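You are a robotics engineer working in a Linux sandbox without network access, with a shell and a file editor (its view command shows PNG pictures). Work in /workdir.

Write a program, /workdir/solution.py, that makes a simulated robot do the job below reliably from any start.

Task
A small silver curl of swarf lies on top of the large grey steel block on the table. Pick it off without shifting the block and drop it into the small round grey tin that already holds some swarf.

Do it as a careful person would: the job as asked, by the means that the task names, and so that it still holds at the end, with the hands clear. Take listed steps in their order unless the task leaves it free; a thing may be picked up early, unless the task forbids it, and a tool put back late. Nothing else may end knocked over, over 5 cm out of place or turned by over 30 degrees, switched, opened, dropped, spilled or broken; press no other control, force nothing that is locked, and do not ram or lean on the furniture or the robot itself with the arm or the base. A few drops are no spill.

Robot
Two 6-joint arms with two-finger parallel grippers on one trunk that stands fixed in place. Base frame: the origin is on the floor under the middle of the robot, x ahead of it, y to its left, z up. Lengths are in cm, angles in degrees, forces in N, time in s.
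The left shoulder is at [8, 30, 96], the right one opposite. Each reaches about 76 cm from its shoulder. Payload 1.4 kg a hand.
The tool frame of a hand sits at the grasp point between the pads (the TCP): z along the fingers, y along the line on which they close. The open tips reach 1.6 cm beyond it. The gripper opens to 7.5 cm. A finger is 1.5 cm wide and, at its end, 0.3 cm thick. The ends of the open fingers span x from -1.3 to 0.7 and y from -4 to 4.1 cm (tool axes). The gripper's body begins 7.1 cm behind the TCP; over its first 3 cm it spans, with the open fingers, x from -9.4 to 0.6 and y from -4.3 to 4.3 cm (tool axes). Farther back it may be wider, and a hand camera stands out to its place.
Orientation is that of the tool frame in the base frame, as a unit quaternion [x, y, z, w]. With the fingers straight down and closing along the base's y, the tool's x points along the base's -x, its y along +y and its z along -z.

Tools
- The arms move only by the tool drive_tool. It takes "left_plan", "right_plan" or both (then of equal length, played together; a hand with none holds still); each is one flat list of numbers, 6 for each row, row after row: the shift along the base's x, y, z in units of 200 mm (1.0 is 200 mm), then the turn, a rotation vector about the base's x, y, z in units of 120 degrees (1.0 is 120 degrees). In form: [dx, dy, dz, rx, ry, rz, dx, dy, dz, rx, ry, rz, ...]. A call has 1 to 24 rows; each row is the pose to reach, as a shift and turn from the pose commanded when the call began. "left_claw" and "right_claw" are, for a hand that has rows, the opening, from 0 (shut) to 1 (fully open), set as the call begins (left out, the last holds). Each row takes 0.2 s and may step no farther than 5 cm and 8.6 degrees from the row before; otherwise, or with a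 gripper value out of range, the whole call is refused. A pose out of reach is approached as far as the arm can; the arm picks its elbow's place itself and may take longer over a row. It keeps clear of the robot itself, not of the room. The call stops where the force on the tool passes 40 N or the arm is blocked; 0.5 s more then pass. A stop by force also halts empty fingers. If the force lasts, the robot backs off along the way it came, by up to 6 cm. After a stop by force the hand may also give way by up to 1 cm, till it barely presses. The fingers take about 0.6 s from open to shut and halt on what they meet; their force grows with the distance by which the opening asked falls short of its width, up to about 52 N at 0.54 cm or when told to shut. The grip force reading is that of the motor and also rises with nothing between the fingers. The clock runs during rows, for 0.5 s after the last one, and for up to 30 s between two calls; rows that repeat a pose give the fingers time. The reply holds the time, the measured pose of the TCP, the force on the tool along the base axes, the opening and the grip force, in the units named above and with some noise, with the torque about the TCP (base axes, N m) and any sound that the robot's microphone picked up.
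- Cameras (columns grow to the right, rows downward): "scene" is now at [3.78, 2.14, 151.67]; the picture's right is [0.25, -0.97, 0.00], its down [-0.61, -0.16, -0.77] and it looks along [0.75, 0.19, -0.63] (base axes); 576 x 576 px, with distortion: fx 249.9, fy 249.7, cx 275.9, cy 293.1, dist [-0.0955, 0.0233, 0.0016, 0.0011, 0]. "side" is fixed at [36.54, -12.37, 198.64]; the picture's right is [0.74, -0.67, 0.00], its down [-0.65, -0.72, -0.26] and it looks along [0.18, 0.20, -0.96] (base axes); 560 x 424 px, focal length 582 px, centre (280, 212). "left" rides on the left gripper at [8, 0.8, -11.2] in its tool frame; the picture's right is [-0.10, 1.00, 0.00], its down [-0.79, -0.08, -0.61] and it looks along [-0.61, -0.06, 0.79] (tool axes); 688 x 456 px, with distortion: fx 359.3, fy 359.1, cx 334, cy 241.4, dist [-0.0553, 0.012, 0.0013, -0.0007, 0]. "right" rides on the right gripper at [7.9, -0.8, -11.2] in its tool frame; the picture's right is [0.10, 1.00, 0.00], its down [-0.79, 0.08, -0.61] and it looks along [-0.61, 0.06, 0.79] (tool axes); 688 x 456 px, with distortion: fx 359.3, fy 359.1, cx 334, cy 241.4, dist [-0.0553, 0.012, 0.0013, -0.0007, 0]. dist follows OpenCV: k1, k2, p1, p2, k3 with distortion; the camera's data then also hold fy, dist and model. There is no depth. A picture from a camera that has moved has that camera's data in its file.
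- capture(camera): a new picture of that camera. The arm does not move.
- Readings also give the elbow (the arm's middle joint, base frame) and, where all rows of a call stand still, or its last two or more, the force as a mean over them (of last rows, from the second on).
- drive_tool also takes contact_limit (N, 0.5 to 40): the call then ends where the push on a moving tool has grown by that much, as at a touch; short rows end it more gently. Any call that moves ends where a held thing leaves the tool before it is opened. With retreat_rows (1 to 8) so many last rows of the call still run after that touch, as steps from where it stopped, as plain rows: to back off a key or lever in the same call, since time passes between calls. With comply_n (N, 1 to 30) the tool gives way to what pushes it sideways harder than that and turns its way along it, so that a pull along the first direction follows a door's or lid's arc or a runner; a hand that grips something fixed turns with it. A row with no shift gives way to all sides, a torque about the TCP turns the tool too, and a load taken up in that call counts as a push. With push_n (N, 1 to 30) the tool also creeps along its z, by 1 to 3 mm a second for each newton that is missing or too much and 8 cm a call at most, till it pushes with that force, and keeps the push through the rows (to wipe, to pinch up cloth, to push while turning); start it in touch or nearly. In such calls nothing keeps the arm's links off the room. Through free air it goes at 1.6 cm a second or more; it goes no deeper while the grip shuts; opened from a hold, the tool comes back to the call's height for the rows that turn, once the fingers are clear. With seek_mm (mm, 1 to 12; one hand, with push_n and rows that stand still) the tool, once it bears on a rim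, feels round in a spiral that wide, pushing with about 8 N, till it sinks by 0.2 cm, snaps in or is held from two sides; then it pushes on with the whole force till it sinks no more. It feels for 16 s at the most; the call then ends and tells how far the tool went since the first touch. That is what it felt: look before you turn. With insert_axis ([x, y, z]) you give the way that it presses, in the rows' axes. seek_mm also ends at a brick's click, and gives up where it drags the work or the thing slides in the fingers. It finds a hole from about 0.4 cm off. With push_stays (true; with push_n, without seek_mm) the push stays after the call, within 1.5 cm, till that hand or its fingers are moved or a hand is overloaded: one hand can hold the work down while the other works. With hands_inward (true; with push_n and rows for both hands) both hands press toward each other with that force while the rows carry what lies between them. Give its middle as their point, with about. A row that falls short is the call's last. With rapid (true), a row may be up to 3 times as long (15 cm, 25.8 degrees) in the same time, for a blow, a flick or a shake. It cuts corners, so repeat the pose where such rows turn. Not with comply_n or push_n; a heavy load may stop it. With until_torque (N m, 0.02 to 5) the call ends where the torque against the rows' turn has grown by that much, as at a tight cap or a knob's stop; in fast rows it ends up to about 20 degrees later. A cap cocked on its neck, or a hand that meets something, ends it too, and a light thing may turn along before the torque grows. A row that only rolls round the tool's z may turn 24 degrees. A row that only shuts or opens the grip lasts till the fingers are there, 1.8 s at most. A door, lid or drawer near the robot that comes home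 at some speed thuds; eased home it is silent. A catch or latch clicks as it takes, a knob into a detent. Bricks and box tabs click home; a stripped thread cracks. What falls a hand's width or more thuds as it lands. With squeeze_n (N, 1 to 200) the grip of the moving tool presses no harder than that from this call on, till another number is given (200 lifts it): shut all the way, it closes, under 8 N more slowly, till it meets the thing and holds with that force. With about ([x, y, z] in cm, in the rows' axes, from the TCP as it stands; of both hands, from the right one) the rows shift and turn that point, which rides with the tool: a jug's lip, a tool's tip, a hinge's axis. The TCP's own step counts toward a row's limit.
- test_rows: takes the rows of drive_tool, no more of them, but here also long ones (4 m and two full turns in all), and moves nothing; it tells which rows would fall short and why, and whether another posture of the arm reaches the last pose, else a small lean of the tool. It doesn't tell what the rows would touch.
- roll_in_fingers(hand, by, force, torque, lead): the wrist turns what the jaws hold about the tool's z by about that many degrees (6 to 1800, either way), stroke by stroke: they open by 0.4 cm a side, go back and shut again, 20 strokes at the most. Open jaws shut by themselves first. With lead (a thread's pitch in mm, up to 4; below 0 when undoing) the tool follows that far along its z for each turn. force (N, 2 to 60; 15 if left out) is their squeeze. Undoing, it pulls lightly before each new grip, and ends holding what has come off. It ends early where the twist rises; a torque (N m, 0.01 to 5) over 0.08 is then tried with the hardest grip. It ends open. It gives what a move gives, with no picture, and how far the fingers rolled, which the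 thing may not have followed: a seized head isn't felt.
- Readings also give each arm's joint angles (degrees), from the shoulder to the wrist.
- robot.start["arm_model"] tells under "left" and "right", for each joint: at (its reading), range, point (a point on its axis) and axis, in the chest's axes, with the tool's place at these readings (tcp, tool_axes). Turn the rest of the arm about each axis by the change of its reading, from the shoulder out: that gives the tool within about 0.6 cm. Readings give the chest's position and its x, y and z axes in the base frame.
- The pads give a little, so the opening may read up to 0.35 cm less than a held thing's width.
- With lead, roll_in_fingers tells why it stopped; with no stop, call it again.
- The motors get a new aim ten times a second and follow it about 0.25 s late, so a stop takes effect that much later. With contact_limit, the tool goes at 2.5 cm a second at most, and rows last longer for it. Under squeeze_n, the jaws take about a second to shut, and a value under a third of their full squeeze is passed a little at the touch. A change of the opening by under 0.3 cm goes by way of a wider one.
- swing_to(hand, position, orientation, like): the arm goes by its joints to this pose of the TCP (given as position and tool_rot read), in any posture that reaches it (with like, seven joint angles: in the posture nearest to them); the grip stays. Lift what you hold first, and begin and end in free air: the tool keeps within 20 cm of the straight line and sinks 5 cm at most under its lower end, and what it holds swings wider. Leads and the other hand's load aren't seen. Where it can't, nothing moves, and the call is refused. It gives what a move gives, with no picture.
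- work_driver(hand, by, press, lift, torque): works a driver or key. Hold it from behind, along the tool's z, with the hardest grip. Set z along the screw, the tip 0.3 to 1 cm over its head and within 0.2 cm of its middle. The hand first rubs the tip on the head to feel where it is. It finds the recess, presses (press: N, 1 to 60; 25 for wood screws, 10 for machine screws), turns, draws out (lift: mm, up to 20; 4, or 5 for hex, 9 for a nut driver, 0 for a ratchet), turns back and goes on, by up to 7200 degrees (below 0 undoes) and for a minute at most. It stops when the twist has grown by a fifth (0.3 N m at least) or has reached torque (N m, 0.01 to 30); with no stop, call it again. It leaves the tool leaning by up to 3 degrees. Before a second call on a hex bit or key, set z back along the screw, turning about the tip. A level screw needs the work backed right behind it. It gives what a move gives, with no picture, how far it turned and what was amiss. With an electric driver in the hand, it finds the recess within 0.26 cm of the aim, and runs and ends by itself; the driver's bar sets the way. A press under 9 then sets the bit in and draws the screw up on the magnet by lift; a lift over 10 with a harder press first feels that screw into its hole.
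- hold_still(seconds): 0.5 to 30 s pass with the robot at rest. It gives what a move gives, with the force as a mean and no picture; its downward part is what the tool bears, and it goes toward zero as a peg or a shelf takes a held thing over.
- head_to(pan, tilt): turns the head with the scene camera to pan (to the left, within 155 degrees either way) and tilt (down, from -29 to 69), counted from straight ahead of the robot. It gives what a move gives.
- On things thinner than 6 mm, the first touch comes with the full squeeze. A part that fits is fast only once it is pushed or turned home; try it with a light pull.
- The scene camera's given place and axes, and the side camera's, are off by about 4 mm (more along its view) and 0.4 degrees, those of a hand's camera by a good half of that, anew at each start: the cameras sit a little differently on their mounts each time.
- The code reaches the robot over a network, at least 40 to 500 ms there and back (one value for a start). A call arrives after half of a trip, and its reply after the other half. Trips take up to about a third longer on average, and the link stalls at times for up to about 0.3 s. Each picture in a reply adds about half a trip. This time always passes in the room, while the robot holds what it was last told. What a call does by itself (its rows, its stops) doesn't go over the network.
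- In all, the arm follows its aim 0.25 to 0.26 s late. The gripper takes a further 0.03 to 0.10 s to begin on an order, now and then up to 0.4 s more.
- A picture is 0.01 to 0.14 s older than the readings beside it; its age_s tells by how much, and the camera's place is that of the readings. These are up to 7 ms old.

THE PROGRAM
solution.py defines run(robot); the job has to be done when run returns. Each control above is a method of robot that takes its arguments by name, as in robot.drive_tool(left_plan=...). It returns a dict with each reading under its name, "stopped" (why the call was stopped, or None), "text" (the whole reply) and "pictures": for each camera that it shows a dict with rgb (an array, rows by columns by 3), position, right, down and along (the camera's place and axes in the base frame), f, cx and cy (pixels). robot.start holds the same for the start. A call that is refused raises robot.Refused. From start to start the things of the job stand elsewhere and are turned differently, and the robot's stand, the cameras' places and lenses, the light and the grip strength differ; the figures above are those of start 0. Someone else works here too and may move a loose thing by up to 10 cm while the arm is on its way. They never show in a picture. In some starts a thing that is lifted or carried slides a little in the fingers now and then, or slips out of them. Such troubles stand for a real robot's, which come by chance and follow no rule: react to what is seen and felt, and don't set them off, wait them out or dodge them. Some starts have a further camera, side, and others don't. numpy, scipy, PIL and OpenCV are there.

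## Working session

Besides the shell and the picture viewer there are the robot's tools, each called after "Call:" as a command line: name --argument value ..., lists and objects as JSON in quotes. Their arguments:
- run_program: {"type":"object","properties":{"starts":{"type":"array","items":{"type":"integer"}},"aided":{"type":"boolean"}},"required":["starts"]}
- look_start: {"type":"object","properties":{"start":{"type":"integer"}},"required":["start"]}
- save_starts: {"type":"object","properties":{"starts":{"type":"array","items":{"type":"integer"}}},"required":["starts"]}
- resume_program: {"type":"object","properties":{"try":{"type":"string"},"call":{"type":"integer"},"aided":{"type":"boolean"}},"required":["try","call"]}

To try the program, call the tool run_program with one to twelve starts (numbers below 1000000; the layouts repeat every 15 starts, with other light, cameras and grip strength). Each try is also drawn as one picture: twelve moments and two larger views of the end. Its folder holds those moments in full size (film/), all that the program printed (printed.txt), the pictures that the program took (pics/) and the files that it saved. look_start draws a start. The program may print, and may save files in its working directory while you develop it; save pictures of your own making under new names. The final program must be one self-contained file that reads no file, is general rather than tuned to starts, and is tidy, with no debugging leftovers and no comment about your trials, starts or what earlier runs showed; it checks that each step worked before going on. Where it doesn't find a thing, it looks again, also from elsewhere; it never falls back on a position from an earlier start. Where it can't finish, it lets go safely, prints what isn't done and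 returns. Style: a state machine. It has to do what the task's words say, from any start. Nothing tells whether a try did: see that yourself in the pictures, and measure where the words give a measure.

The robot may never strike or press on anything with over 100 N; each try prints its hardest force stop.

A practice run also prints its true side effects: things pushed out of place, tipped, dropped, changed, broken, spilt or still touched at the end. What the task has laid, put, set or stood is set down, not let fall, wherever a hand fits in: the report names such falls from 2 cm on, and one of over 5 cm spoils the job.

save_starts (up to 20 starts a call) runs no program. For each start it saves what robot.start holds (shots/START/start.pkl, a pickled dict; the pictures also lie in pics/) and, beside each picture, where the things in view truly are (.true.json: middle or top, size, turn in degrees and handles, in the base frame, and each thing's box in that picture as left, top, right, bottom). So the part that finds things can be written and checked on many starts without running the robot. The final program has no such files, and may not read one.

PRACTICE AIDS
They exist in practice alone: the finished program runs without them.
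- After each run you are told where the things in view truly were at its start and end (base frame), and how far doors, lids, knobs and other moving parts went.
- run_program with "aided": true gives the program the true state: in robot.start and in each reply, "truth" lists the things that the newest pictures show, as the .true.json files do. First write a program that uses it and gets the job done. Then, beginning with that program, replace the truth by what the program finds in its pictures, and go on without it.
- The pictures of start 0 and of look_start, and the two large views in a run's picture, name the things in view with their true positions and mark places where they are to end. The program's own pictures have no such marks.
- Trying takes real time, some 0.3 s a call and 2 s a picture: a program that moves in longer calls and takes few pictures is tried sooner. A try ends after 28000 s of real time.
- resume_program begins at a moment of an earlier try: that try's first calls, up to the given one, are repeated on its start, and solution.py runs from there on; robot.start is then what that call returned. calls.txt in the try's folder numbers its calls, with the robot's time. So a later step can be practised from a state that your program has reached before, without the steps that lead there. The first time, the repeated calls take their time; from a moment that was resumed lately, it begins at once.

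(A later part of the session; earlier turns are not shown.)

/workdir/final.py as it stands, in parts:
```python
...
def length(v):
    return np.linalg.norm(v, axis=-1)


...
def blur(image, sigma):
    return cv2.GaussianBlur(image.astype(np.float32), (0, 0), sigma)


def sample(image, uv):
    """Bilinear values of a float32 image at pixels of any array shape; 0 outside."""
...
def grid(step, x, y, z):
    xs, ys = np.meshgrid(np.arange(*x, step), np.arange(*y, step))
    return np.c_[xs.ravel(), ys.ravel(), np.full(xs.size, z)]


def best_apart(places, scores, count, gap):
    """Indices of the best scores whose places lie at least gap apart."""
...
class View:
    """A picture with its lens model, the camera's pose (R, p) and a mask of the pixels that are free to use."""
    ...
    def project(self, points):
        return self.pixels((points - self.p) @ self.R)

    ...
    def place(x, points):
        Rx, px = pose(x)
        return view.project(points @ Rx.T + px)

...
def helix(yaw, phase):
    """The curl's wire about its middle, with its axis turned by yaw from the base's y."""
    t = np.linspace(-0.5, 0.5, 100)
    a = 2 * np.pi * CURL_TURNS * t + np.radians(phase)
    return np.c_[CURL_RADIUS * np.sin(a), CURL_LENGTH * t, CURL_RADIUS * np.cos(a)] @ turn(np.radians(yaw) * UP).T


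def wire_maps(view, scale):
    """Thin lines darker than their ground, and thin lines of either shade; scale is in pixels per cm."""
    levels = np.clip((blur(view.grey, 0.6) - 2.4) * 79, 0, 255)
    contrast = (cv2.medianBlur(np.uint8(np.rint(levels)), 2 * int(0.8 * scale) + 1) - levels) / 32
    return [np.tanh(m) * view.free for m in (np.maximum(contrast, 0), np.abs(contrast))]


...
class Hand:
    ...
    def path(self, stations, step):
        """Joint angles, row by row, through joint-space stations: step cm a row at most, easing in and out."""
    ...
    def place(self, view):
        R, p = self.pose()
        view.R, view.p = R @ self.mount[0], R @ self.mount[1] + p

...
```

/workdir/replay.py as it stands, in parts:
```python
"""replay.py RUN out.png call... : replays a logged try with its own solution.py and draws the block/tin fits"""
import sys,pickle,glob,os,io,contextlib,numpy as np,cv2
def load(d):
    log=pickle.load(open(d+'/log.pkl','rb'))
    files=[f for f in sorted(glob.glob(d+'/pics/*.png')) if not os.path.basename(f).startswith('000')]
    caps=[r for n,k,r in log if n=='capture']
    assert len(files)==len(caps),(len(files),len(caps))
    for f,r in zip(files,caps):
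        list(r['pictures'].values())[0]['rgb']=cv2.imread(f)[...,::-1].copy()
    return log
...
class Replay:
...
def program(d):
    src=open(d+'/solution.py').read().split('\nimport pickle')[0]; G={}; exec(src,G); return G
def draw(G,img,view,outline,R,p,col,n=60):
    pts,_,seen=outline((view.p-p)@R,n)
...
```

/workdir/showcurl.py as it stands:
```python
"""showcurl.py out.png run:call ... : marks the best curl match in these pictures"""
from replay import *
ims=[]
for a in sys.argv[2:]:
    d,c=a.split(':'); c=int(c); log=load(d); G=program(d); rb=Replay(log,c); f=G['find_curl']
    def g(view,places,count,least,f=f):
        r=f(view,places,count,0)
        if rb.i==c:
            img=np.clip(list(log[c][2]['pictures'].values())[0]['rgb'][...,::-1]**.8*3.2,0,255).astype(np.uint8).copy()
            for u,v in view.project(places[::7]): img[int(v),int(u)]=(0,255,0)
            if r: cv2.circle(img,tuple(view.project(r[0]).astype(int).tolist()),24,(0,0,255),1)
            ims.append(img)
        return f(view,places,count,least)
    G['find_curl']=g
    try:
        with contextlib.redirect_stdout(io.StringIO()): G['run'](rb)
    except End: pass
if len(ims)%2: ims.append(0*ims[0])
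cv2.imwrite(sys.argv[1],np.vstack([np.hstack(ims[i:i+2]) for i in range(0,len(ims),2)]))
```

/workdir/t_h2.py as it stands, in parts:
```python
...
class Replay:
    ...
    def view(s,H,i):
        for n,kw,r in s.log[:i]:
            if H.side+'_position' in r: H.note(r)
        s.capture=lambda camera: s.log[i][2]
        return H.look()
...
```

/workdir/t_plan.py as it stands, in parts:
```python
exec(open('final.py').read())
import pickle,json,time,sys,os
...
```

Call:
run_program --starts '[45,46,50,53]'

```text
start 45: the program ran to its end; ended at 209 s after 90 calls; force stops 0; side effects: none; picture: runs/015_start45/film.png
truly, at the start (base frame, cm): swarf tin middle [56.4, -4.9, 92.5], turned -163.0 degrees; paint brush middle [68.0, -41.0, 90.8], turned -82.0 degrees; large grey steel block middle [66.2, 15.0, 98.3], turned -90.0 degrees
truly, at the end (base frame, cm): swarf curl middle [59.8, 6.6, 90.5], turned -98.0 degrees; swarf tin middle [56.4, -4.9, 92.5], turned -163.0 degrees; paint brush middle [68.0, -41.0, 90.8], turned -82.0 degrees
truly, parts that move: front vice jaw slides from -12 (shut) to 22 (open) mm: 0.4 at the start, 0.4 to 0.4 on the way, 0.4 at the end; red plate lock lever turns from 0 (shut) to 60 (open) degrees: 0 at the start, 0 to 0 on the way, 0 at the end; brass vice spindle turns from -3960 (shut) to 2160 (open) degrees: -65 at the start, -65 to -65 on the way, -65 at the end
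Setback: the curl slipped out of the fingers.
Setback: the curl was not found on the block.
Setback: the curl was found neither on the block nor on the bench.
Not done: the curl has not been put into the tin, as the curl was found neither on the block nor on the bench.

start 46: the program ran to its end; ended at 261 s after 131 calls; force stops 0; side effects: none; picture: runs/015_start46/film.png
truly, at the start (base frame, cm): swarf curl middle [54.4, 14.0, 107.1], turned -90.0 degrees; swarf tin middle [50.5, -8.0, 92.5], turned 20.0 degrees; swarf curl middle [51.2, -9.9, 90.9], turned 11.0 degrees; large grey steel block middle [56.1, 20.0, 98.3], turned -90.0 degrees; swarf curl middle [51.0, -8.5, 90.9], turned 17.0 degrees; swarf curl middle [50.3, -7.3, 90.9], turned 23.0 degrees; swarf curl middle [50.1, -6.0, 90.9], turned 29.0 degrees; red T-handle vice wrench middle [66.0, -5.1, 91.2], turned -85.0 degrees; paint brush middle [73.0, -36.0, 90.8], turned -82.0 degrees
truly, at the end (base frame, cm): swarf curl middle [56.3, -3.6, 90.5], turned 108.0 degrees; swarf tin middle [49.7, -9.5, 92.5], turned 17.0 degrees; large grey steel block middle [56.1, 20.0, 98.3], turned -90.0 degrees; swarf curl middle [50.2, -11.4, 90.9], turned 8.0 degrees; swarf curl middle [50.1, -10.0, 90.9], turned 14.0 degrees; swarf curl middle [49.4, -8.8, 90.9], turned 20.0 degrees; swarf curl middle [49.3, -7.4, 90.9], turned 26.0 degrees
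Setback: the curl slipped out of the fingers.
Setback: the fingers did not get hold of the curl.
Setback: the fingers did not get hold of the curl.
Setback: the fingers did not get hold of the curl.
Setback: the curl was found neither on the block nor on the bench.
Not done: the curl has not been put into the tin, as the curl was found neither on the block nor on the bench.

start 50: the program ran to its end; ended at 153 s after 82 calls; force stops 0; side effects: none; picture: runs/015_start50/film.png
truly, at the start (base frame, cm): swarf curl middle [47.8, 4.0, 107.1], turned -90.0 degrees; swarf tin middle [42.1, -11.5, 92.5], turned 57.0 degrees; swarf curl middle [41.5, -11.1, 90.9], turned 60.0 degrees; swarf curl middle [43.8, -12.6, 90.9], turned 48.0 degrees; swarf curl middle [42.8, -11.6, 90.9], turned 54.0 degrees; swarf curl middle [40.5, -10.1, 90.9], turned 66.0 degrees; large grey steel block middle [49.5, 10.0, 98.3], turned -90.0 degrees; red T-handle vice wrench middle [59.4, -15.1, 91.2], turned -85.0 degrees; paint brush middle [68.0, -46.0, 90.8], turned -82.0 degrees; blue shop rag middle [72.2, 46.8, 90.1], its own corners [[60.6, 57.7, 90.1], [61.2, 35.9, 90.1], [83.2, 36.4, 90.1], [82.6, 58.2, 90.1]], 100% lying open
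truly, at the end (base frame, cm): swarf curl middle [42.4, -15.0, 92.0], turned -152.0 degrees; swarf tin middle [41.9, -15.0, 92.5], turned 53.0 degrees; swarf curl middle [43.7, -15.6, 90.9], turned 45.0 degrees; swarf curl middle [42.8, -14.6, 90.9], turned 51.0 degrees; swarf curl middle [41.5, -14.0, 90.9], turned 56.0 degrees; swarf curl middle [40.6, -12.9, 90.9], turned 63.0 degrees; large grey steel block middle [49.5, 10.0, 98.3], turned -90.0 degrees; paint brush middle [68.0, -46.0, 90.8], turned -82.0 degrees; red T-handle vice wrench middle [59.4, -15.1, 91.2], turned -85.0 degrees; blue shop rag middle [72.2, 46.8, 90.1], its own corners [[60.6, 57.7, 90.1], [61.2, 35.9, 90.1], [83.2, 36.4, 90.1], [82.6, 58.2, 90.1]], 100% lying open
Setback: the curl slipped out of the fingers.
Done: the curl is in the tin.

start 53: the program ran to its end; ended at 229 s after 95 calls; force stops 0; side effects: none; picture: runs/015_start53/film.png
truly, at the start (base frame, cm): swarf curl middle [49.2, 9.0, 107.1], turned -90.0 degrees; swarf tin middle [42.3, -9.3, 92.5], turned -54.0 degrees; swarf curl middle [40.7, -10.5, 90.9], turned -63.0 degrees; swarf curl middle [42.0, -9.9, 90.9], turned -57.0 degrees; swarf curl middle [42.9, -8.9, 90.9], turned -51.0 degrees; swarf curl middle [44.1, -8.3, 90.9], turned -45.0 degrees; large grey steel block middle [50.9, 15.0, 98.3], turned -90.0 degrees; red T-handle vice wrench middle [60.8, -10.1, 91.2], turned -85.0 degrees; paint brush middle [68.0, -41.0, 90.8], turned -82.0 degrees
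truly, at the end (base frame, cm): swarf curl middle [45.7, -1.2, 90.5], turned -132.0 degrees; swarf tin middle [42.3, -9.3, 92.5], turned -54.0 degrees; large grey steel block middle [50.9, 15.0, 98.3], turned -90.0 degrees; swarf curl middle [40.7, -10.5, 90.9], turned -63.0 degrees; swarf curl middle [42.0, -9.9, 90.9], turned -57.0 degrees; paint brush middle [68.0, -41.0, 90.8], turned -82.0 degrees; swarf curl middle [42.9, -8.9, 90.9], turned -51.0 degrees; swarf curl middle [44.1, -8.3, 90.9], turned -45.0 degrees
truly, parts that move: front vice jaw slides from -12 (shut) to 22 (open) mm: 0.4 at the start, 0.4 to 0.4 on the way, 0.4 at the end
Setback: the curl slipped out of the fingers.
Setback: the fingers did not get hold of the curl.
Setback: the curl was found neither on the block nor on the bench.
Not done: the curl has not been put into the tin, as the curl was found neither on the block nor on the bench.
```

```bash
cd /workdir; for s in 45 46 50 53; do echo "#### $s"; sed -n '/STAGED/,$p' runs/015_start$s/out.txt | cut -c1-150 | grep -v blockfix; done
```

```text
#### 45
STAGED slip at [ 61.38   5.22 112.27]
   !! 30 heard: thud
Setback: the curl slipped out of the fingers.
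   route 34 3 up 0 down 0 [ 5. 38. 40. 36. 61. 80.]
   search 37 block_outline 0.97 [-0.42  0.54  0.08] [1.75 0.61 0.81]
   curl 37 0.35 [ 62.76   6.78 107.15] 3.0 next ['0.31']
   route 37 3 up 0 down 0 [ 3. 28. 67.  9. 58. 84.]
   search 40 block_outline 0.99 [-0.2   0.02  0.15] [ 0.2  -0.23  0.66]
   curl 40 0.32 [ 62.39  23.43 107.15] -54.0 next ['0.31']
   route 40 3 up 0 down 0 [ 5. 36. 38. 41. 62. 78.]
   search 43 block_outline 0.98 [ 0.13 -0.35 -0.19] [-0.2   0.31  1.18]
   curl 43 0.35 [ 62.7    7.45 107.15] 6.0 next ['0.34']
Setback: the curl was not found on the block.
== 43 SEARCH_BLOCK -> SEARCH_BENCH left curl [ 65.14   9.7  107.15] 3.0 az -34 pitch 44 tin [56.3  -4.04 95.  ] w 0.0 cpu 10.1
   route 43 3 up 0 down 0 [24. 30. 54. 45. 71. 76.]
   curl 46 0.42 [70.63 -4.87 90.55] -90.0 next ['0.41']
   route 46 3 up 0 down 0 [-30. -16. 102.  59.  90.   0.]
   route 48 3 up 0 down 0 [26. 41. 37. 55. 72. 74.]
   curl 52 0.31 [61.75 -0.99 90.55] 78.0 next ['0.29']
   route 52 3 up 0 down 0 [-30. -16. 102.  59.  90.  -0.]
   route 54 3 up 0 down 5 [17. 35. 57. 28. 67. 79.]
   curl 57 0.17 [ 75.83 -16.7   90.55] 39.0 next ['0.15']
   route 57 3 up 0 down 0 [29. 31. 43. 70. 78. 75.]
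   curl 60 0.31 [ 60.05 -10.5   90.55] 81.0 next ['0.29']
   route 60 3 up 0 down 0 [-30. -16. 102.  59.  90.   0.]
   route 62 3 up 0 down 0 [21. 41. 37. 55. 72. 74.]
   curl 65 0.33 [ 57.45 -10.13  90.55] 69.0 next ['0.30']
   route 65 3 up 0 down 0 [-30. -16. 102.  59.  90.  -0.]
   route 67 3 up 0 down 0 [10. 21. 82. 11. 65. 80.]
   curl 70 0.24 [72.58 32.63 90.55] 66.0 next ['0.24']
   route 70 3 up 0 down 0 [-30. -16. 102.  59.  90.   0.]
   route 72 3 up 0 down 0 [22. 31. 49. 57. 75. 74.]
   curl 75 0.29 [ 62.2  -29.11  90.55] -12.0 next ['0.26']
   route 75 3 up 0 down 0 [-30. -16. 102.  59.  90.  -0.]
   route 77 3 up 0 down 0 [ 3. 14. 98. -2. 62. 82.]
   curl 80 0.35 [68.65 40.69 90.55] -93.0 next ['0.28']
   route 80 3 up 5 down 5 [  1.  28. 121. -68.  58.  96.]
   curl 83 0.22 [63.8  24.94 90.55] -60.0 next ['0.21']
   route 83 3 up 10 down 0 [-30. -16. 102.  59.  90.   0.]
   route 85 3 up 0 down 0 [34. 22. 57. 67. 79. 74.]
   curl 88 0.26 [33.1  -4.84 90.55] 15.0 next ['0.25']
Setback: the curl was found neither on the block nor on the bench.
== 88 SEARCH_BENCH -> FAILED right curl [ 65.14   9.7  107.15] 3.0 az -34 pitch 44 tin [56.3  -4.04 95.  ] w 0.02 cpu 13.4
   route 88 3 up 0 down 0 [-30. -16. 102.  59.  90.  -0.]
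Not done: the curl has not been put into the tin, as the curl was found neither on the block nor on the bench.
#### 46
STAGED slip at [ 53.92   3.1  109.84]
   !! 29 heard: thud
Setback: the curl slipped out of the fingers.
   route 33 3 up 0 down 0 [29. 28. 55. 55. 74. 73.]
   curl 36 0.43 [68.67 -5.49 90.55] -87.0 next ['0.42']
   route 36 3 up 0 down 0 [-30. -16. 102.  59.  90.  -0.]
   route 38 3 up 0 down 0 [28. 27. 56. 55. 75. 74.]
   curl 42 0.53 [56.   -3.45 90.55] 21.0 next ['0.32']
   route 42 3 up 0 down 0 [24. 36. 58. 43. 72. 71.]
   curl 45 0.52 [56.28 -3.76 90.55] 21.0 next []
== 45 SEARCH_BENCH -> APPROACH right curl [56.28 -3.76 90.55] 21.0 az -40 pitch 44 tin [51.97 -8.06 95.  ] w 0.0 cpu 3.2
   route 45 3 up 0 down 0 [28. 44. 51. 51. 94.  6.]
== 48 APPROACH -> GRASP right curl [56.28 -3.76 90.55] 21.0 az 21 pitch 56 tin [51.97 -8.06 95.  ] w 4.56 cpu 0.2
   curl 49 0.35 [55.25 -0.23 90.55] -87.0 next ['0.31']
   bring 51 [55.25 -4.2  97.94] miss [-0.04  0.1  -0.44] w 4.56
Setback: the fingers did not get hold of the curl.
== 51 GRASP -> SEARCH_BENCH right curl [56.28 -3.76 90.55] 21.0 az 21 pitch 56 tin [51.97 -8.06 95.  ] w 4.56 cpu 0.5
   route 51 3 up 0 down 0 [27. 31. 49. 57. 75. 74.]
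   curl 55 0.56 [56.21 -3.83 90.55] 21.0 next ['0.42']
   route 55 3 up 0 down 0 [24. 36. 58. 43. 72. 71.]
   curl 58 0.57 [56.2  -3.74 90.55] 21.0 next ['0.36']
== 58 SEARCH_BENCH -> APPROACH right curl [56.2  -3.74 90.55] 21.0 az 21 pitch 56 tin [51.97 -8.06 95.  ] w 0.0 cpu 1.5
   route 58 3 up 0 down 0 [29. 44. 51. 51. 94.  6.]
== 61 APPROACH -> GRASP right curl [56.2  -3.74 90.55] 21.0 az 21 pitch 56 tin [51.97 -8.06 95.  ] w 4.62 cpu 0.2
   curl 62 0.34 [54.43 -0.43 90.55] -81.0 next ['0.32']
   bring 64 [55.26 -4.17 98.11] miss [-0.05  0.06 -0.05] w 4.62
Setback: the fingers did not get hold of the curl.
== 64 GRASP -> SEARCH_BENCH right curl [56.2  -3.74 90.55] 21.0 az 21 pitch 56 tin [51.97 -8.06 95.  ] w 4.62 cpu 0.5
   route 64 3 up 0 down 0 [28. 31. 50. 56. 75. 74.]
   curl 68 0.57 [56.23 -3.84 90.55] 21.0 next ['0.42']
   route 68 3 up 0 down 0 [24. 37. 58. 43. 72. 71.]
   curl 71 0.58 [56.29 -3.77 90.55] 21.0 next ['0.35']
== 71 SEARCH_BENCH -> APPROACH right curl [56.29 -3.77 90.55] 21.0 az 21 pitch 56 tin [51.97 -8.06 95.  ] w 0.0 cpu 1.9
   route 71 3 up 0 down 0 [28. 44. 51. 51. 94.  6.]
== 74 APPROACH -> GRASP right curl [56.29 -3.77 90.55] 21.0 az 21 pitch 56 tin [51.97 -8.06 95.  ] w 4.56 cpu 0.2
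   curl 75 0.35 [54.9  -0.27 90.55] -84.0 next ['0.34']
   bring 77 [54.9  -0.27 93.35] miss [0.14 0.2  0.22] w 4.56
   curl 78 0.35 [53.44 -3.52 90.55] -75.0 next ['0.27']
   bring 80 [53.44 -3.52 91.75] miss [0.85 0.7  1.25] w 4.56
   touch 83 True [54.48 -2.72 92.82]
   curl 84 0.31 [53.84 -3.24 90.55] -66.0 next ['0.30']
   bring 86 [54.46 -2.73 93.5 ] miss [ 0.1  -0.19 -0.27] w 4.56
Setback: the fingers did not get hold of the curl.
== 86 GRASP -> SEARCH_BENCH right curl [53.44 -3.52 90.55] 21.0 az 21 pitch 56 tin [51.97 -8.06 95.  ] w 4.56 cpu 2.3
   route 86 3 up 0 down 0 [27. 36. 34. 67. 75. 74.]
   curl 90 0.55 [57.97 -0.78 90.55] -84.0 next ['0.49']
   route 90 3 up 0 down 0 [25. 39. 51. 43. 70. 72.]
   curl 93 0.42 [57.95 -0.65 90.55] -87.0 next ['0.42']
   route 93 3 up 0 down 0 [22. 27. 50. 60. 75. 74.]
   curl 96 0.34 [ 69.56 -24.01  90.55] 33.0 next ['0.33']
   route 96 3 up 0 down 0 [24. 33. 33. 80. 79. 74.]
   curl 99 0.29 [ 50.4  -24.21  90.55] 66.0 next ['0.27']
   route 99 3 up 0 down 0 [41. 31. 37. 79. 79. 74.]
   curl 102 0.41 [50.62 11.48 90.55] -3.0 next ['0.36']
   route 102 3 up 0 down 0 [-30. -16. 102.  59.  90.   0.]
   route 104 3 up 0 down 5 [  9.   1. 112.   0.  61.  78.]
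   curl 107 0.37 [73.65  9.85 90.55] -93.0 next ['0.26']
   route 107 3 up 5 down 0 [-30. -16. 102.  59.  90.  -0.]
   route 109 3 up 0 down 0 [15. 36. 55. 27. 66. 78.]
   curl 112 0.37 [ 68.01 -26.21  90.55] 15.0 next ['0.30']
   route 112 3 up 0 down 0 [33.  5. 72. 69. 80. 75.]
   curl 115 0.37 [ 37.05 -19.08  90.55] 3.0 next ['0.36']
   route 115 3 up 0 down 0 [-30. -16. 102.  59.  90.   0.]
   route 117 3 up 5 down 18 [ -2.  13. 142. -71.  52.  94.]
   curl 121 0.13 [58.36 31.21 90.55] -42.0 next []
   route 121 3 up 18 down 0 [13. 30. 54. 39. 69. 77.]
   curl 124 0.44 [75.59 15.17 90.55] -93.0 next ['0.27']
   route 124 3 up 0 down 5 [-30. -16. 102.  59.  90.  -0.]
   route 126 3 up 0 down 0 [ 4. 30. 48. 54. 72. 75.]
   curl 129 0.38 [ 73.89 -40.03  90.55] 0.0 next ['0.32']
Setback: the curl was found neither on the block nor on the bench.
== 129 SEARCH_BENCH -> FAILED right curl [57.97 -0.78 90.55] -84.0 az 21 pitch 56 tin [51.97 -8.06 95.  ] w 0.0 cpu 14.3
   route 129 3 up 0 down 0 [-30. -16. 102.  59.  90.   0.]
Not done: the curl has not been put into the tin, as the curl was found neither on the block nor on the bench.
#### 50
STAGED slip at [ 44.49  -6.3  111.07]
   !! 29 heard: thud, thud
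Setback: the curl slipped out of the fingers.
   route 33 3 up 0 down 5 [-30. -16. 102.  59.  90.   0.]
   route 35 3 up 0 down 0 [35. 20. 60. 66. 80. 75.]
   curl 39 0.55 [42.46 -6.   90.55] -57.0 next ['0.39']
   route 39 3 up 0 down 0 [ 28.   7. 100.  32.  71.  70.]
   curl 42 0.73 [42.7  -6.03 90.55] -63.0 next ['0.28']
== 42 SEARCH_BENCH -> APPROACH right curl [42.7  -6.03 90.55] -63.0 az -48 pitch 52 tin [ 43.26 -11.69  95.  ] w 0.0 cpu 1.8
   route 42 3 up 0 down 0 [34. 25. 78. 57. 92.  6.]
== 45 APPROACH -> GRASP right curl [42.7  -6.03 90.55] -63.0 az 27 pitch 70 tin [ 43.26 -11.69  95.  ] w 4.56 cpu 0.4
   curl 46 0.58 [43.11 -6.66 90.55] -60.0 next ['0.27']
   bring 48 [43.11 -6.66 93.35] miss [0.17 0.23 0.19] w 4.54
   curl 49 0.49 [43.4  -6.68 90.55] -63.0 next ['0.31']
   bring 51 [43.4  -6.68 91.75] miss [0.16 0.21 0.48] w 4.54
   touch 59 True [43.58 -6.5  90.16]
   curl 60 0.54 [43.51 -6.59 90.55] -63.0 next ['0.40']
   aligned True [ 0.04  0.04 -0.11]
   bring 64 [43.57 -6.26 93.43] miss [ 0.04 -0.08  0.23] w 1.02
== 64 GRASP -> CARRY right curl [43.51 -6.59 90.55] -63.0 az 27 pitch 70 tin [ 43.26 -11.69  95.  ] w 1.02 cpu 2.1
   find_tin 65 [ 43.14 -15.27  95.  ]
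   route 65 3 up 5 down 0 [22.  8. 91. 50. 90.  0.]
   search 68 tin_outline 0.93 [-1.6  -0.09  0.01] [1.11 2.35 0.  ]
== 68 CARRY -> RELEASE right curl [43.51 -6.59 90.55] -63.0 az 22 pitch 60 tin [ 41.54 -15.36  95.  ] w 1.02 cpu 0.8
   bring 70 [ 42.09 -15.14  97.5 ] miss [ 0.01  0.09 -0.06] w 1.02
   search 71 tin_outline 0.85 [ 0.22  0.18 -0.15] [0.53 2.97 0.01]
   bring 73 [ 42.31 -14.96  93.  ] miss [-0.03 -0.   -0.22] w 1.02
   bring 76 [ 42.26 -15.01  97.72] miss [-0.06 -0.02  0.03] w 2.02
== 76 RELEASE -> CHECK right curl [43.51 -6.59 90.55] -63.0 az 22 pitch 60 tin [ 41.75 -15.18  95.  ] w 2.02 cpu 0.3
   route 77 3 up 0 down 0 [27.  3. 83. 60. 80. 75.]
   search 80 tin_outline 0.89 [-0.9   0.07 -0.21] [ 0.55  2.16 -0.05]
   curl 80 0.44 [ 51.43 -11.    90.55] -93.0 next ['0.38']
== 80 CHECK -> DONE right curl [43.51 -6.59 90.55] -63.0 az 22 pitch 60 tin [ 40.85 -15.11  95.  ] w 0.0 cpu 1.5
   route 80 3 up 0 down 0 [-30. -16. 102.  59.  90.   0.]
Done: the curl is in the tin.
#### 53
STAGED slip at [ 45.73  -0.89 108.71]
   !! 29 heard: thud
Setback: the curl slipped out of the fingers.
   route 33 3 up 5 down 0 [-30. -16. 102.  59.  90.   0.]
   route 35 3 up 0 down 0 [39. 34. 39. 74. 79. 74.]
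   curl 39 0.52 [45.54 -1.42 90.55] -39.0 next ['0.37']
   route 39 3 up 0 down 0 [ 43.  21.  80.  38. 110. -68.]
   curl 43 0.76 [45.97 -1.28 90.55] -45.0 next ['0.23']
== 43 SEARCH_BENCH -> APPROACH right curl [45.97 -1.28 90.55] -45.0 az -47 pitch 56 tin [42.42 -9.03 95.  ] w 0.04 cpu 1.8
   route 43 3 up 0 down 0 [35. 37. 60. 62. 86. -9.]
== 46 APPROACH -> GRASP right curl [45.97 -1.28 90.55] -45.0 az 45 pitch 68 tin [42.42 -9.03 95.  ] w 4.56 cpu 0.6
   curl 47 0.29 [43.08 -2.45 90.55] -75.0 next ['0.29']
   bring 49 [45.16 -2.17 97.88] miss [-0.07 -0.06 -0.21] w 4.56
Setback: the fingers did not get hold of the curl.
== 49 GRASP -> SEARCH_BENCH right curl [45.97 -1.28 90.55] -45.0 az 45 pitch 68 tin [42.42 -9.03 95.  ] w 4.56 cpu 0.5
   route 49 3 up 0 down 0 [38. 32. 41. 73. 79. 74.]
   curl 53 0.47 [45.42 -1.59 90.55] -42.0 next ['0.38']
   route 53 3 up 0 down 0 [31. 26. 52. 69. 79. 74.]
   curl 56 0.45 [58.59  6.47 90.55] -75.0 next ['0.32']
   route 56 3 up 0 down 0 [42.  3. 81. 63. 80. 75.]
   curl 59 0.38 [ 32.18 -17.    90.55] 42.0 next ['0.35']
   route 59 3 up 0 down 0 [-30. -16. 102.  59.  90.   0.]
   route 61 3 up 0 down 5 [27. 35. 41. 65. 77. 76.]
   curl 64 0.42 [68.59 -9.44 90.55] 27.0 next ['0.31']
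   route 64 3 up 5 down 0 [-30. -16. 102.  59.  90.   0.]
   route 66 3 up 0 down 0 [26. 15. 67. 65. 79. 74.]
   curl 69 0.29 [ 61.74 -22.11  90.55] -18.0 next ['0.27']
   route 69 3 up 0 down 0 [-30. -16. 102.  59.  90.   0.]
   route 71 3 up 0 down 5 [ 12.  -9. 117.   9.  65.  79.]
   curl 74 0.26 [54.99 28.53 90.55] -54.0 next ['0.25']
   route 74 3 up 5 down 5 [ 26.  39.  36.  59. 110. -70.]
   curl 78 0.29 [67.64 11.76 90.55] -15.0 next ['0.24']
   route 78 3 up 0 down 0 [-30. -16. 102.  59.  90.   0.]
   route 80 3 up 0 down 0 [ 40. -16.  97.  65.  80.  76.]
   curl 83 0.39 [ 32.22 -20.55  90.55] 3.0 next ['0.36']
   route 83 3 up 0 down 0 [-30. -16. 102.  59.  90.   0.]
   route 85 3 up 0 down 0 [ 15.  38.  30.  75. 105. -69.]
   curl 88 0.31 [47.76 25.61 90.55] 27.0 next ['0.31']
   route 88 3 up 5 down 0 [ 40. -18. 100.  63.  80.  78.]
   curl 93 0.28 [34.29 23.03 90.55] 81.0 next ['0.25']
Setback: the curl was found neither on the block nor on the bench.
== 93 SEARCH_BENCH -> FAILED left curl [45.97 -1.28 90.55] -45.0 az 45 pitch 68 tin [42.42 -9.03 95.  ] w 0.0 cpu 14.1
   route 93 3 up 0 down 0 [-30. -16. 102.  59.  90.   0.]
Not done: the curl has not been put into the tin, as the curl was found neither on the block nor on the bench.
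```

```bash
cd /workdir && python3 showcurl.py view/m4.png runs/015_start45:46 runs/015_start46:42 runs/015_start46:49 runs/015_start53:47
```

```text
Traceback (most recent call last):
  File "/workdir/showcurl.py", line 19, in <module>
    cv2.imwrite(sys.argv[1],np.vstack([np.hstack(ims[i:i+2]) for i in range(0,len(ims),2)]))
                            ~~~~~~~~~^^^^^^^^^^^^^^^^^^^^^^^^^^^^^^^^^^^^^^^^^^^^^^^^^^^^^^
ValueError: need at least one array to concatenate
```

View /workdir/view/m4.png

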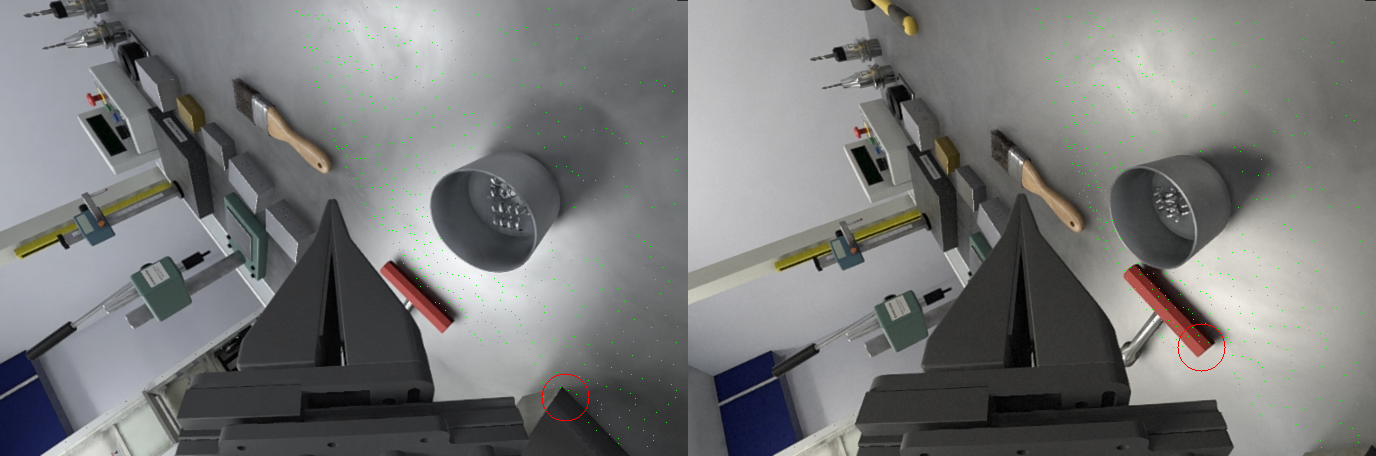

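```bash
cd /workdir && python3 - <<'E'
s=open('replay.py').read()
s=s.replace("src=open(d+'/solution.py').read().split('\\nimport pickle')[0];","t=open(d+'/solution.py').read(); src=t.split('\\nimport pickle')[0]+t.split(\"open('log.pkl','wb'))\")[1];")
open('replay.py','w').write(s)
E
cat > collect.py <<'E'
"""collect.py run x y : stores every view given to find_curl, with the true place of the dropped curl"""
from replay import *
d=sys.argv[1]; true=np.array([float(sys.argv[2]),float(sys.argv[3]),90.55]); log=load(d); G=program(d); rb=Replay(log); f=G['find_curl']; out=[]
def g(view,places,count,least):
    out.append(dict(run=d,call=rb.i,view={k:np.copy(v) for k,v in view.__dict__.items() if k!='channels'},rgb=list(log[rb.i][2]['pictures'].values())[0]['rgb'],places=places,count=count,true=true,caller=sys._getframe(1).f_code.co_name))
    return f(view,places,count,least)
G['find_curl']=g
try:
    with contextlib.redirect_stdout(io.StringIO()): G['run'](rb)
except End: pass
os.makedirs('benchset',exist_ok=True); pickle.dump(out,open('benchset/'+os.path.basename(d)+'.pkl','wb'))
E
(python3 collect.py runs/015_start45 59.8 6.6 & python3 collect.py runs/015_start46 56.3 -3.6 & python3 collect.py runs/015_start50 42.9 -6.2 & python3 collect.py runs/015_start53 45.7 -1.2 & wait); nproc
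cat > crops.py <<'E'
exec(open('final.py').read())
import pickle,glob,sys
ims=[]
for f in sorted(glob.glob('benchset/'+sys.argv[1]+'*.pkl')):
    for e in pickle.load(open(f,'rb')):
        v=View.__new__(View); v.__dict__=e['view']
        if len(e['places']) and e['places'][0,2]>100: continue
        u=v.project(e['true']); q=(e['true']-v.p)@v.R
        if not(0<u[0]<688 and 0<u[1]<456 and q[2]>0): continue
        h=int(3.2*359/q[2]); c=cv2.getRectSubPix(e['rgb'][...,::-1].copy(),(2*h,2*h),u.tolist()); c=cv2.resize(c,(190,190),interpolation=cv2.INTER_CUBIC)
        cv2.putText(c,'%s:%d d%.0f %s'%(e['run'][-2:],e['call'],q[2],'in' if len(e['places']) and length(e['places']-e['true']).min()<.7 else 'out'),(2,12),0,.42,(0,255,255),1); ims.append(c)
while len(ims)%8: ims.append(0*ims[0])
cv2.imwrite('view/m5.png',np.vstack([np.hstack(ims[i:i+8]) for i in range(0,len(ims),8)]))
E
python3 crops.py 015
```

```text
2
```

View /workdir/view/m5.png

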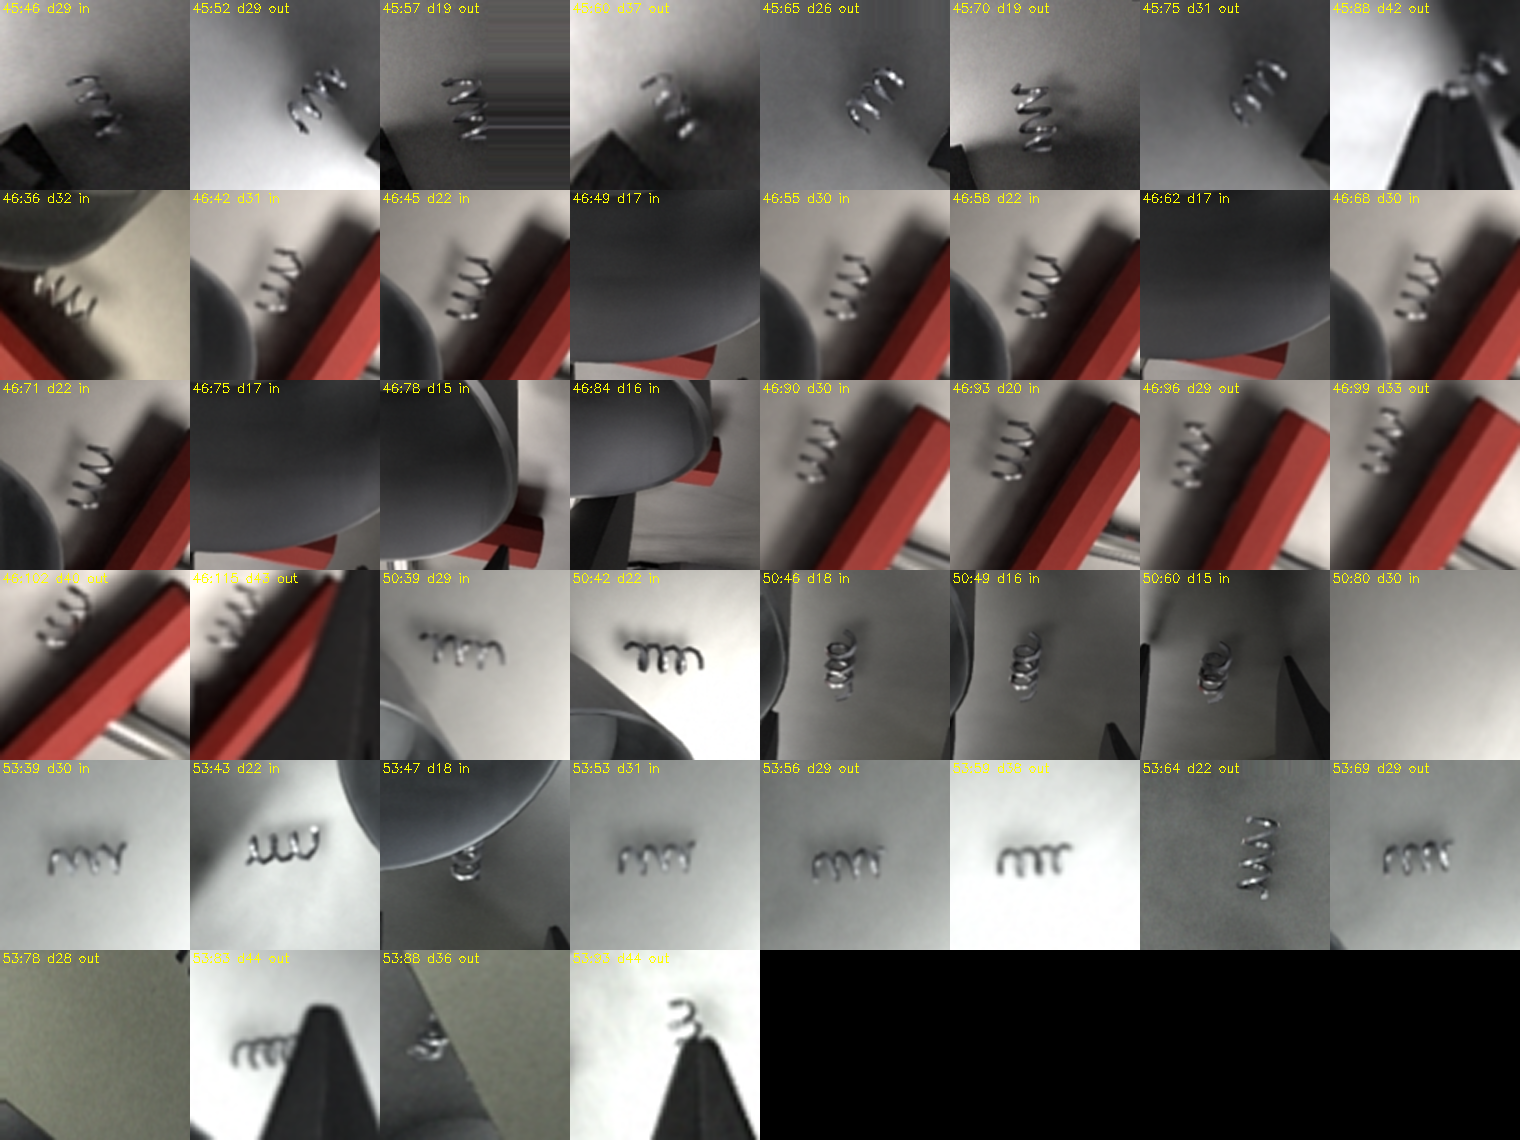

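```bash
cd /workdir && cat > t_det.py <<'E'
exec(open('final.py').read())
import pickle,glob,sys,time
from multiprocessing import Pool
cv2.setNumThreads(1)
def orient(img,s,floor):
    gx,gy=(cv2.Sobel(blur(img,s),cv2.CV_32F,*d,scale=1/8) for d in((1,0),(0,1)))
    f=blur(np.dstack([gx*gx-gy*gy,2*gx*gy]),0.8); return f/(length(f)+floor**2)[...,None]
def match2(view,wires,place,W):
    centre = view.project(place); J = (view.project(place + 0.1 * np.eye(3)) - centre) / 0.1
    scale = np.linalg.norm(J, 2)
    half, slack = int(1.6 * scale) + 2, np.ceil(1.3 * length(J[:2].T)).astype(int)
    cut=lambda m:cv2.getRectSubPix(m, (2 * (half + slack) + 1).tolist(), centre.tolist())
    patches=[cut(m) for m in wires]; patches = [p - blur(p, 0.15 * scale) for p in patches]
    o=orient(cut(view.grey),0.6,0.02)*cut(view.free)[...,None]; o-=blur(o,0.35*scale)
    def parts(yaw,phase):
        drawn = np.zeros((2 * half + 1,) * 2, np.uint8)
        cv2.polylines(drawn, [np.int32((helix(yaw, phase) @ J + half) * 16)], False, 255, max(1, round(0.09 * scale)), cv2.LINE_AA, 4)
        t=orient(drawn/255,0.6+0.02*scale,0.05); t-=blur(t,0.35*scale)
        d = blur(drawn, 0.6 + 0.02 * scale); d -= blur(d, 0.15 * scale)
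        return np.maximum(*[cv2.matchTemplate(p, d, cv2.TM_CCOEFF_NORMED) for p in patches]),cv2.matchTemplate(o,t,cv2.TM_CCORR_NORMED)
    def score(yaw,phase):
        a,b=parts(yaw,phase); _,peak,_,at=cv2.minMaxLoc((1-W)*a+W*b); return peak,yaw,phase,at,a[at[::-1]],b[at[::-1]]
    best = max(score(yaw, phase) for yaw, phase in product(range(-90, 90, 12), range(0, 360, 60)))
    for step in (1, 0.5):
        best = max(score(best[1] + 6 * step * i, best[2] + 30 * step * j) for i, j in product((-1, 0, 1), repeat=2))
    middle = place.copy()
    for _ in range(3): middle[:2] += np.linalg.lstsq(J[:2].T, centre + best[3] - slack - view.project(middle), rcond=None)[0]
    return best[0],middle,best[1],best[4],best[5]
def one(e):
    v=View.__new__(View); v.__dict__=e['view']; blk=len(e['places']) and e['places'][0,2]>100
    if blk: P=e['places']
    else:
        P=grid(.5,(30,85),(-60,60),90.55); P=P[(sample(cv2.erode(v.free,np.ones((15,15)),borderValue=0),v.project(P))>.99)&(length(P-v.p)<42)&((P-v.p)@v.R[:,2]>5)]
        P=P[np.minimum(length(P-e['true']),np.min(length(P[:,None]-e['places'][None,::5]),1) if len(e['places']) else 99)<2]
    if len(P)==0: return None
    scale=v.f[0]/np.median((P-v.p)@v.R[:,2]); w=wire_maps(v,scale); spot=blur(w[1],.5*scale)/(blur(w[1],1.6*scale)+.02)
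    M=[match2(v,w,P[i],.5) for i in best_apart(P,sample(spot,v.project(P)),10,1.8)]
    T=[m for m in M if not blk and length(m[1]-e['true'])<2]; F=[m for m in M if blk or length(m[1]-e['true'])>=2]
    f=lambda L:'%.2f(%.2f %.2f)'%tuple(max(L,key=lambda m:m[0])[k] for k in(0,3,4)) if L else '      -        '
    return '%s:%-3d %s T %s F %s'%(e['run'][-2:],e['call'],'B' if blk else ' ',f(T),f(F))
D=[e for f in sorted(glob.glob('benchset/*.pkl')) for e in pickle.load(open(f,'rb'))]
with Pool(2) as p: L=[l for l in p.map(one,D) if l]
for i in range(0,len(L),3): print(' | '.join(L[i:i+3]))
E
time python3 t_det.py
```

```text
45:10  B T       -         F 0.61(0.76 0.45) | 45:37  B T       -         F 0.27(0.25 0.28) | 45:40  B T       -         F 0.28(0.30 0.27)
45:43  B T       -         F 0.28(0.33 0.23) | 45:46    T 0.30(0.39 0.22) F 0.31(0.42 0.20) | 45:52    T 0.35(0.40 0.30) F 0.21(0.30 0.13)
45:57    T 0.35(0.37 0.32) F 0.19(0.36 0.02) | 45:60    T 0.33(0.45 0.22) F 0.27(0.31 0.23) | 45:65    T 0.45(0.58 0.33) F 0.18(0.19 0.18)
45:70    T 0.41(0.51 0.30) F 0.30(0.37 0.23) | 45:75    T 0.46(0.64 0.28) F 0.20(0.14 0.26) | 45:80    T       -         F 0.30(0.32 0.27)
45:83    T 0.19(0.23 0.16) F 0.24(0.30 0.19) | 45:88    T       -         F 0.32(0.32 0.32) | 46:9   B T       -         F 0.49(0.64 0.33)
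46:36    T       -         F 0.32(0.34 0.30) | 46:42    T 0.46(0.50 0.42) F 0.33(0.32 0.33) | 46:45    T 0.40(0.48 0.31) F 0.24(0.23 0.25)
46:49    T       -         F 0.30(0.36 0.25) | 46:55    T 0.41(0.52 0.29) F 0.33(0.34 0.32) | 46:58    T 0.44(0.49 0.39) F 0.31(0.34 0.28)
46:62    T       -         F 0.29(0.33 0.25) | 46:68    T 0.44(0.57 0.30) F 0.36(0.43 0.30) | 46:71    T 0.42(0.56 0.28) F 0.30(0.34 0.27)
46:75    T       -         F 0.30(0.32 0.28) | 46:78    T       -         F 0.30(0.27 0.33) | 46:84    T 0.26(0.28 0.24) F 0.26(0.33 0.19)
46:90    T 0.34(0.45 0.22) F 0.46(0.55 0.37) | 46:93    T 0.39(0.53 0.24) F 0.41(0.52 0.31) | 46:96    T 0.31(0.36 0.26) F 0.29(0.28 0.30)
46:99    T 0.38(0.42 0.35) F 0.33(0.38 0.29) | 46:102   T       -         F 0.48(0.48 0.49) | 46:107   T 0.24(0.27 0.21) F 0.24(0.35 0.13)
46:112   T       -         F 0.32(0.26 0.38) | 46:115   T       -         F 0.31(0.36 0.25) | 46:121   T       -         F 0.18(0.11 0.24)
46:124   T       -         F 0.32(0.42 0.22) | 46:129   T       -         F 0.29(0.36 0.23) | 50:9   B T       -         F 0.60(0.76 0.44)
50:39    T 0.43(0.55 0.31) F 0.29(0.34 0.25) | 50:42    T 0.65(0.73 0.57) F 0.22(0.29 0.14) | 50:46    T 0.47(0.54 0.39) F 0.21(0.22 0.20)
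50:49    T 0.41(0.47 0.35) F 0.26(0.24 0.27) | 50:60    T 0.49(0.55 0.43) F 0.25(0.35 0.16) | 50:80    T       -         F 0.34(0.44 0.24)
53:9   B T       -         F 0.58(0.74 0.42) | 53:39    T 0.48(0.49 0.48) F 0.32(0.37 0.26) | 53:43    T 0.67(0.76 0.58) F 0.19(0.17 0.21)
53:47    T 0.23(0.26 0.21) F 0.26(0.30 0.23) | 53:53    T 0.45(0.48 0.42) F 0.26(0.28 0.23) | 53:56    T 0.44(0.47 0.42) F 0.29(0.30 0.29)
53:59    T 0.77(0.81 0.73) F 0.30(0.38 0.22) | 53:64    T 0.42(0.50 0.34) F 0.39(0.38 0.39) | 53:69    T 0.40(0.45 0.34) F 0.20(0.20 0.20)
53:74    T       -         F 0.25(0.33 0.18) | 53:78    T       -         F 0.19(0.20 0.17) | 53:83    T       -         F 0.30(0.37 0.23)
53:88    T       -         F 0.32(0.37 0.27) | 53:93    T       -         F 0.23(0.25 0.21)
real	1m25.133s
user	2m41.780s
sys	0m1.309s
```

```bash
cd /workdir && python3 - <<'E'
s=open('t_det.py').read()
a=s.index("    o=orient(cut("); b=s.index("    best = max(score(yaw, phase) for")
s=s[:a]+'''    def tmpl(w):
        drawn = np.zeros((2 * half + 1,) * 2, np.uint8)
        cv2.polylines(drawn, [np.int32((w @ J + half) * 16)], False, 255, max(1, round(0.09 * scale)), cv2.LINE_AA, 4)
        d = blur(drawn, 0.6 + 0.02 * scale); return d - blur(d, 0.15 * scale)
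    def score(yaw,phase):
        d=tmpl(helix(yaw,phase)); a=np.maximum(*[cv2.matchTemplate(p, d, cv2.TM_CCOEFF_NORMED) for p in patches])
        _,peak,_,at=cv2.minMaxLoc(a); return peak,yaw,phase,at
'''+s[b:]
s=s.replace("    return best[0],middle,best[1],best[4],best[5]","""    w=helix(best[1],best[2]); x,y=best[3]; n=2*half+1
    parts=[max(min(float(cv2.matchTemplate(p[y:y+n,x:x+n].copy(),tmpl(c),cv2.TM_CCOEFF_NORMED)[0,0]) for c in np.array_split(w,k))*k**.5 for p in patches) for k in (2,3)]
    return best[0],middle,best[1],*parts""")
s=s.replace("tuple(max(L,key=lambda m:m[0])[k] for k in(0,3,4))","tuple(max(m[k] for m in L) for k in(0,3,4))")
open('t_det2.py','w').write(s)
E
time python3 t_det2.py
```

```text
45:10  B T       -         F 0.76(0.73 0.63) | 45:37  B T       -         F 0.31(0.22 0.30) | 45:40  B T       -         F 0.31(0.28 0.21)
45:43  B T       -         F 0.35(0.38 0.22) | 45:46    T 0.38(0.33 0.12) F 0.42(0.31 0.29) | 45:52    T 0.40(0.24 0.21) F 0.31(0.24 0.21)
45:57    T 0.38(0.32 0.26) F 0.36(0.32 0.33) | 45:60    T 0.52(0.48 0.38) F 0.36(0.31 0.32) | 45:65    T 0.62(0.58 0.48) F 0.30(0.24 0.15)
45:70    T 0.52(0.31 0.38) F 0.37(0.22 0.27) | 45:75    T 0.64(0.60 0.65) F 0.26(0.24 0.22) | 45:80    T       -         F 0.35(0.35 0.29)
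45:83    T 0.24(0.17 0.16) F 0.30(0.19 0.08) | 45:88    T 0.33(0.07 0.04) F 0.26(0.25 0.15) | 46:9   B T       -         F 0.64(0.61 0.52)
46:36    T       -         F 0.40(0.39 0.31) | 46:42    T 0.55(0.44 0.51) F 0.35(0.22 0.20) | 46:45    T 0.52(0.50 0.50) F 0.33(0.28 0.24)
46:49    T       -         F 0.37(0.38 0.28) | 46:55    T 0.55(0.54 0.48) F 0.37(0.31 0.33) | 46:58    T 0.57(0.49 0.61) F 0.34(0.27 0.26)
46:62    T       -         F 0.34(0.29 0.26) | 46:68    T 0.57(0.49 0.51) F 0.43(0.38 0.31) | 46:71    T 0.58(0.46 0.60) F 0.34(0.30 0.27)
46:75    T       -         F 0.35(0.37 0.30) | 46:78    T 0.22(0.18 0.05) F 0.36(0.28 0.26) | 46:84    T 0.29(0.20 0.15) F 0.33(0.29 0.28)
46:90    T 0.49(0.51 0.40) F 0.55(0.52 0.38) | 46:93    T 0.54(0.44 0.57) F 0.52(0.47 0.28) | 46:96    T 0.39(0.38 0.31) F 0.37(0.35 0.28)
46:99    T 0.50(0.50 0.39) F 0.45(0.45 0.26) | 46:102   T       -         F 0.50(0.38 0.44) | 46:107   T 0.30(0.07 0.13) F 0.35(0.20 0.26)
46:112   T       -         F 0.34(0.30 0.31) | 46:115   T       -         F 0.37(0.32 0.34) | 46:121   T       -         F 0.17(0.11 0.01)
46:124   T       -         F 0.42(0.30 0.20) | 46:129   T       -         F 0.37(0.35 0.34) | 50:9   B T       -         F 0.76(0.70 0.57)
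50:39    T 0.55(0.51 0.46) F 0.39(0.29 0.23) | 50:42    T 0.73(0.66 0.63) F 0.31(0.30 0.27) | 50:46    T 0.55(0.46 0.40) F 0.36(0.26 0.25)
50:49    T 0.53(0.43 0.41) F 0.34(0.25 0.27) | 50:60    T 0.55(0.41 0.46) F 0.39(0.29 0.29) | 50:80    T       -         F 0.44(0.34 0.21)
53:9   B T       -         F 0.74(0.69 0.57) | 53:39    T 0.51(0.47 0.35) F 0.38(0.29 0.27) | 53:43    T 0.76(0.75 0.69) F 0.23(0.21 0.18)
53:47    T 0.28(0.18 0.08) F 0.31(0.25 0.31) | 53:53    T 0.47(0.38 0.31) F 0.36(0.27 0.26) | 53:56    T 0.51(0.40 0.48) F 0.33(0.31 0.30)
53:59    T 0.81(0.85 0.75) F 0.38(0.34 0.22) | 53:64    T 0.51(0.46 0.41) F 0.39(0.36 0.34) | 53:69    T 0.47(0.39 0.34) F 0.25(0.24 0.17)
53:74    T       -         F 0.33(0.21 0.24) | 53:78    T       -         F 0.29(0.26 0.17) | 53:83    T       -         F 0.39(0.39 0.31)
53:88    T       -         F 0.38(0.27 0.26) | 53:93    T       -         F 0.28(0.21 0.19)
real	0m40.248s
user	1m16.994s
sys	0m1.074s
```

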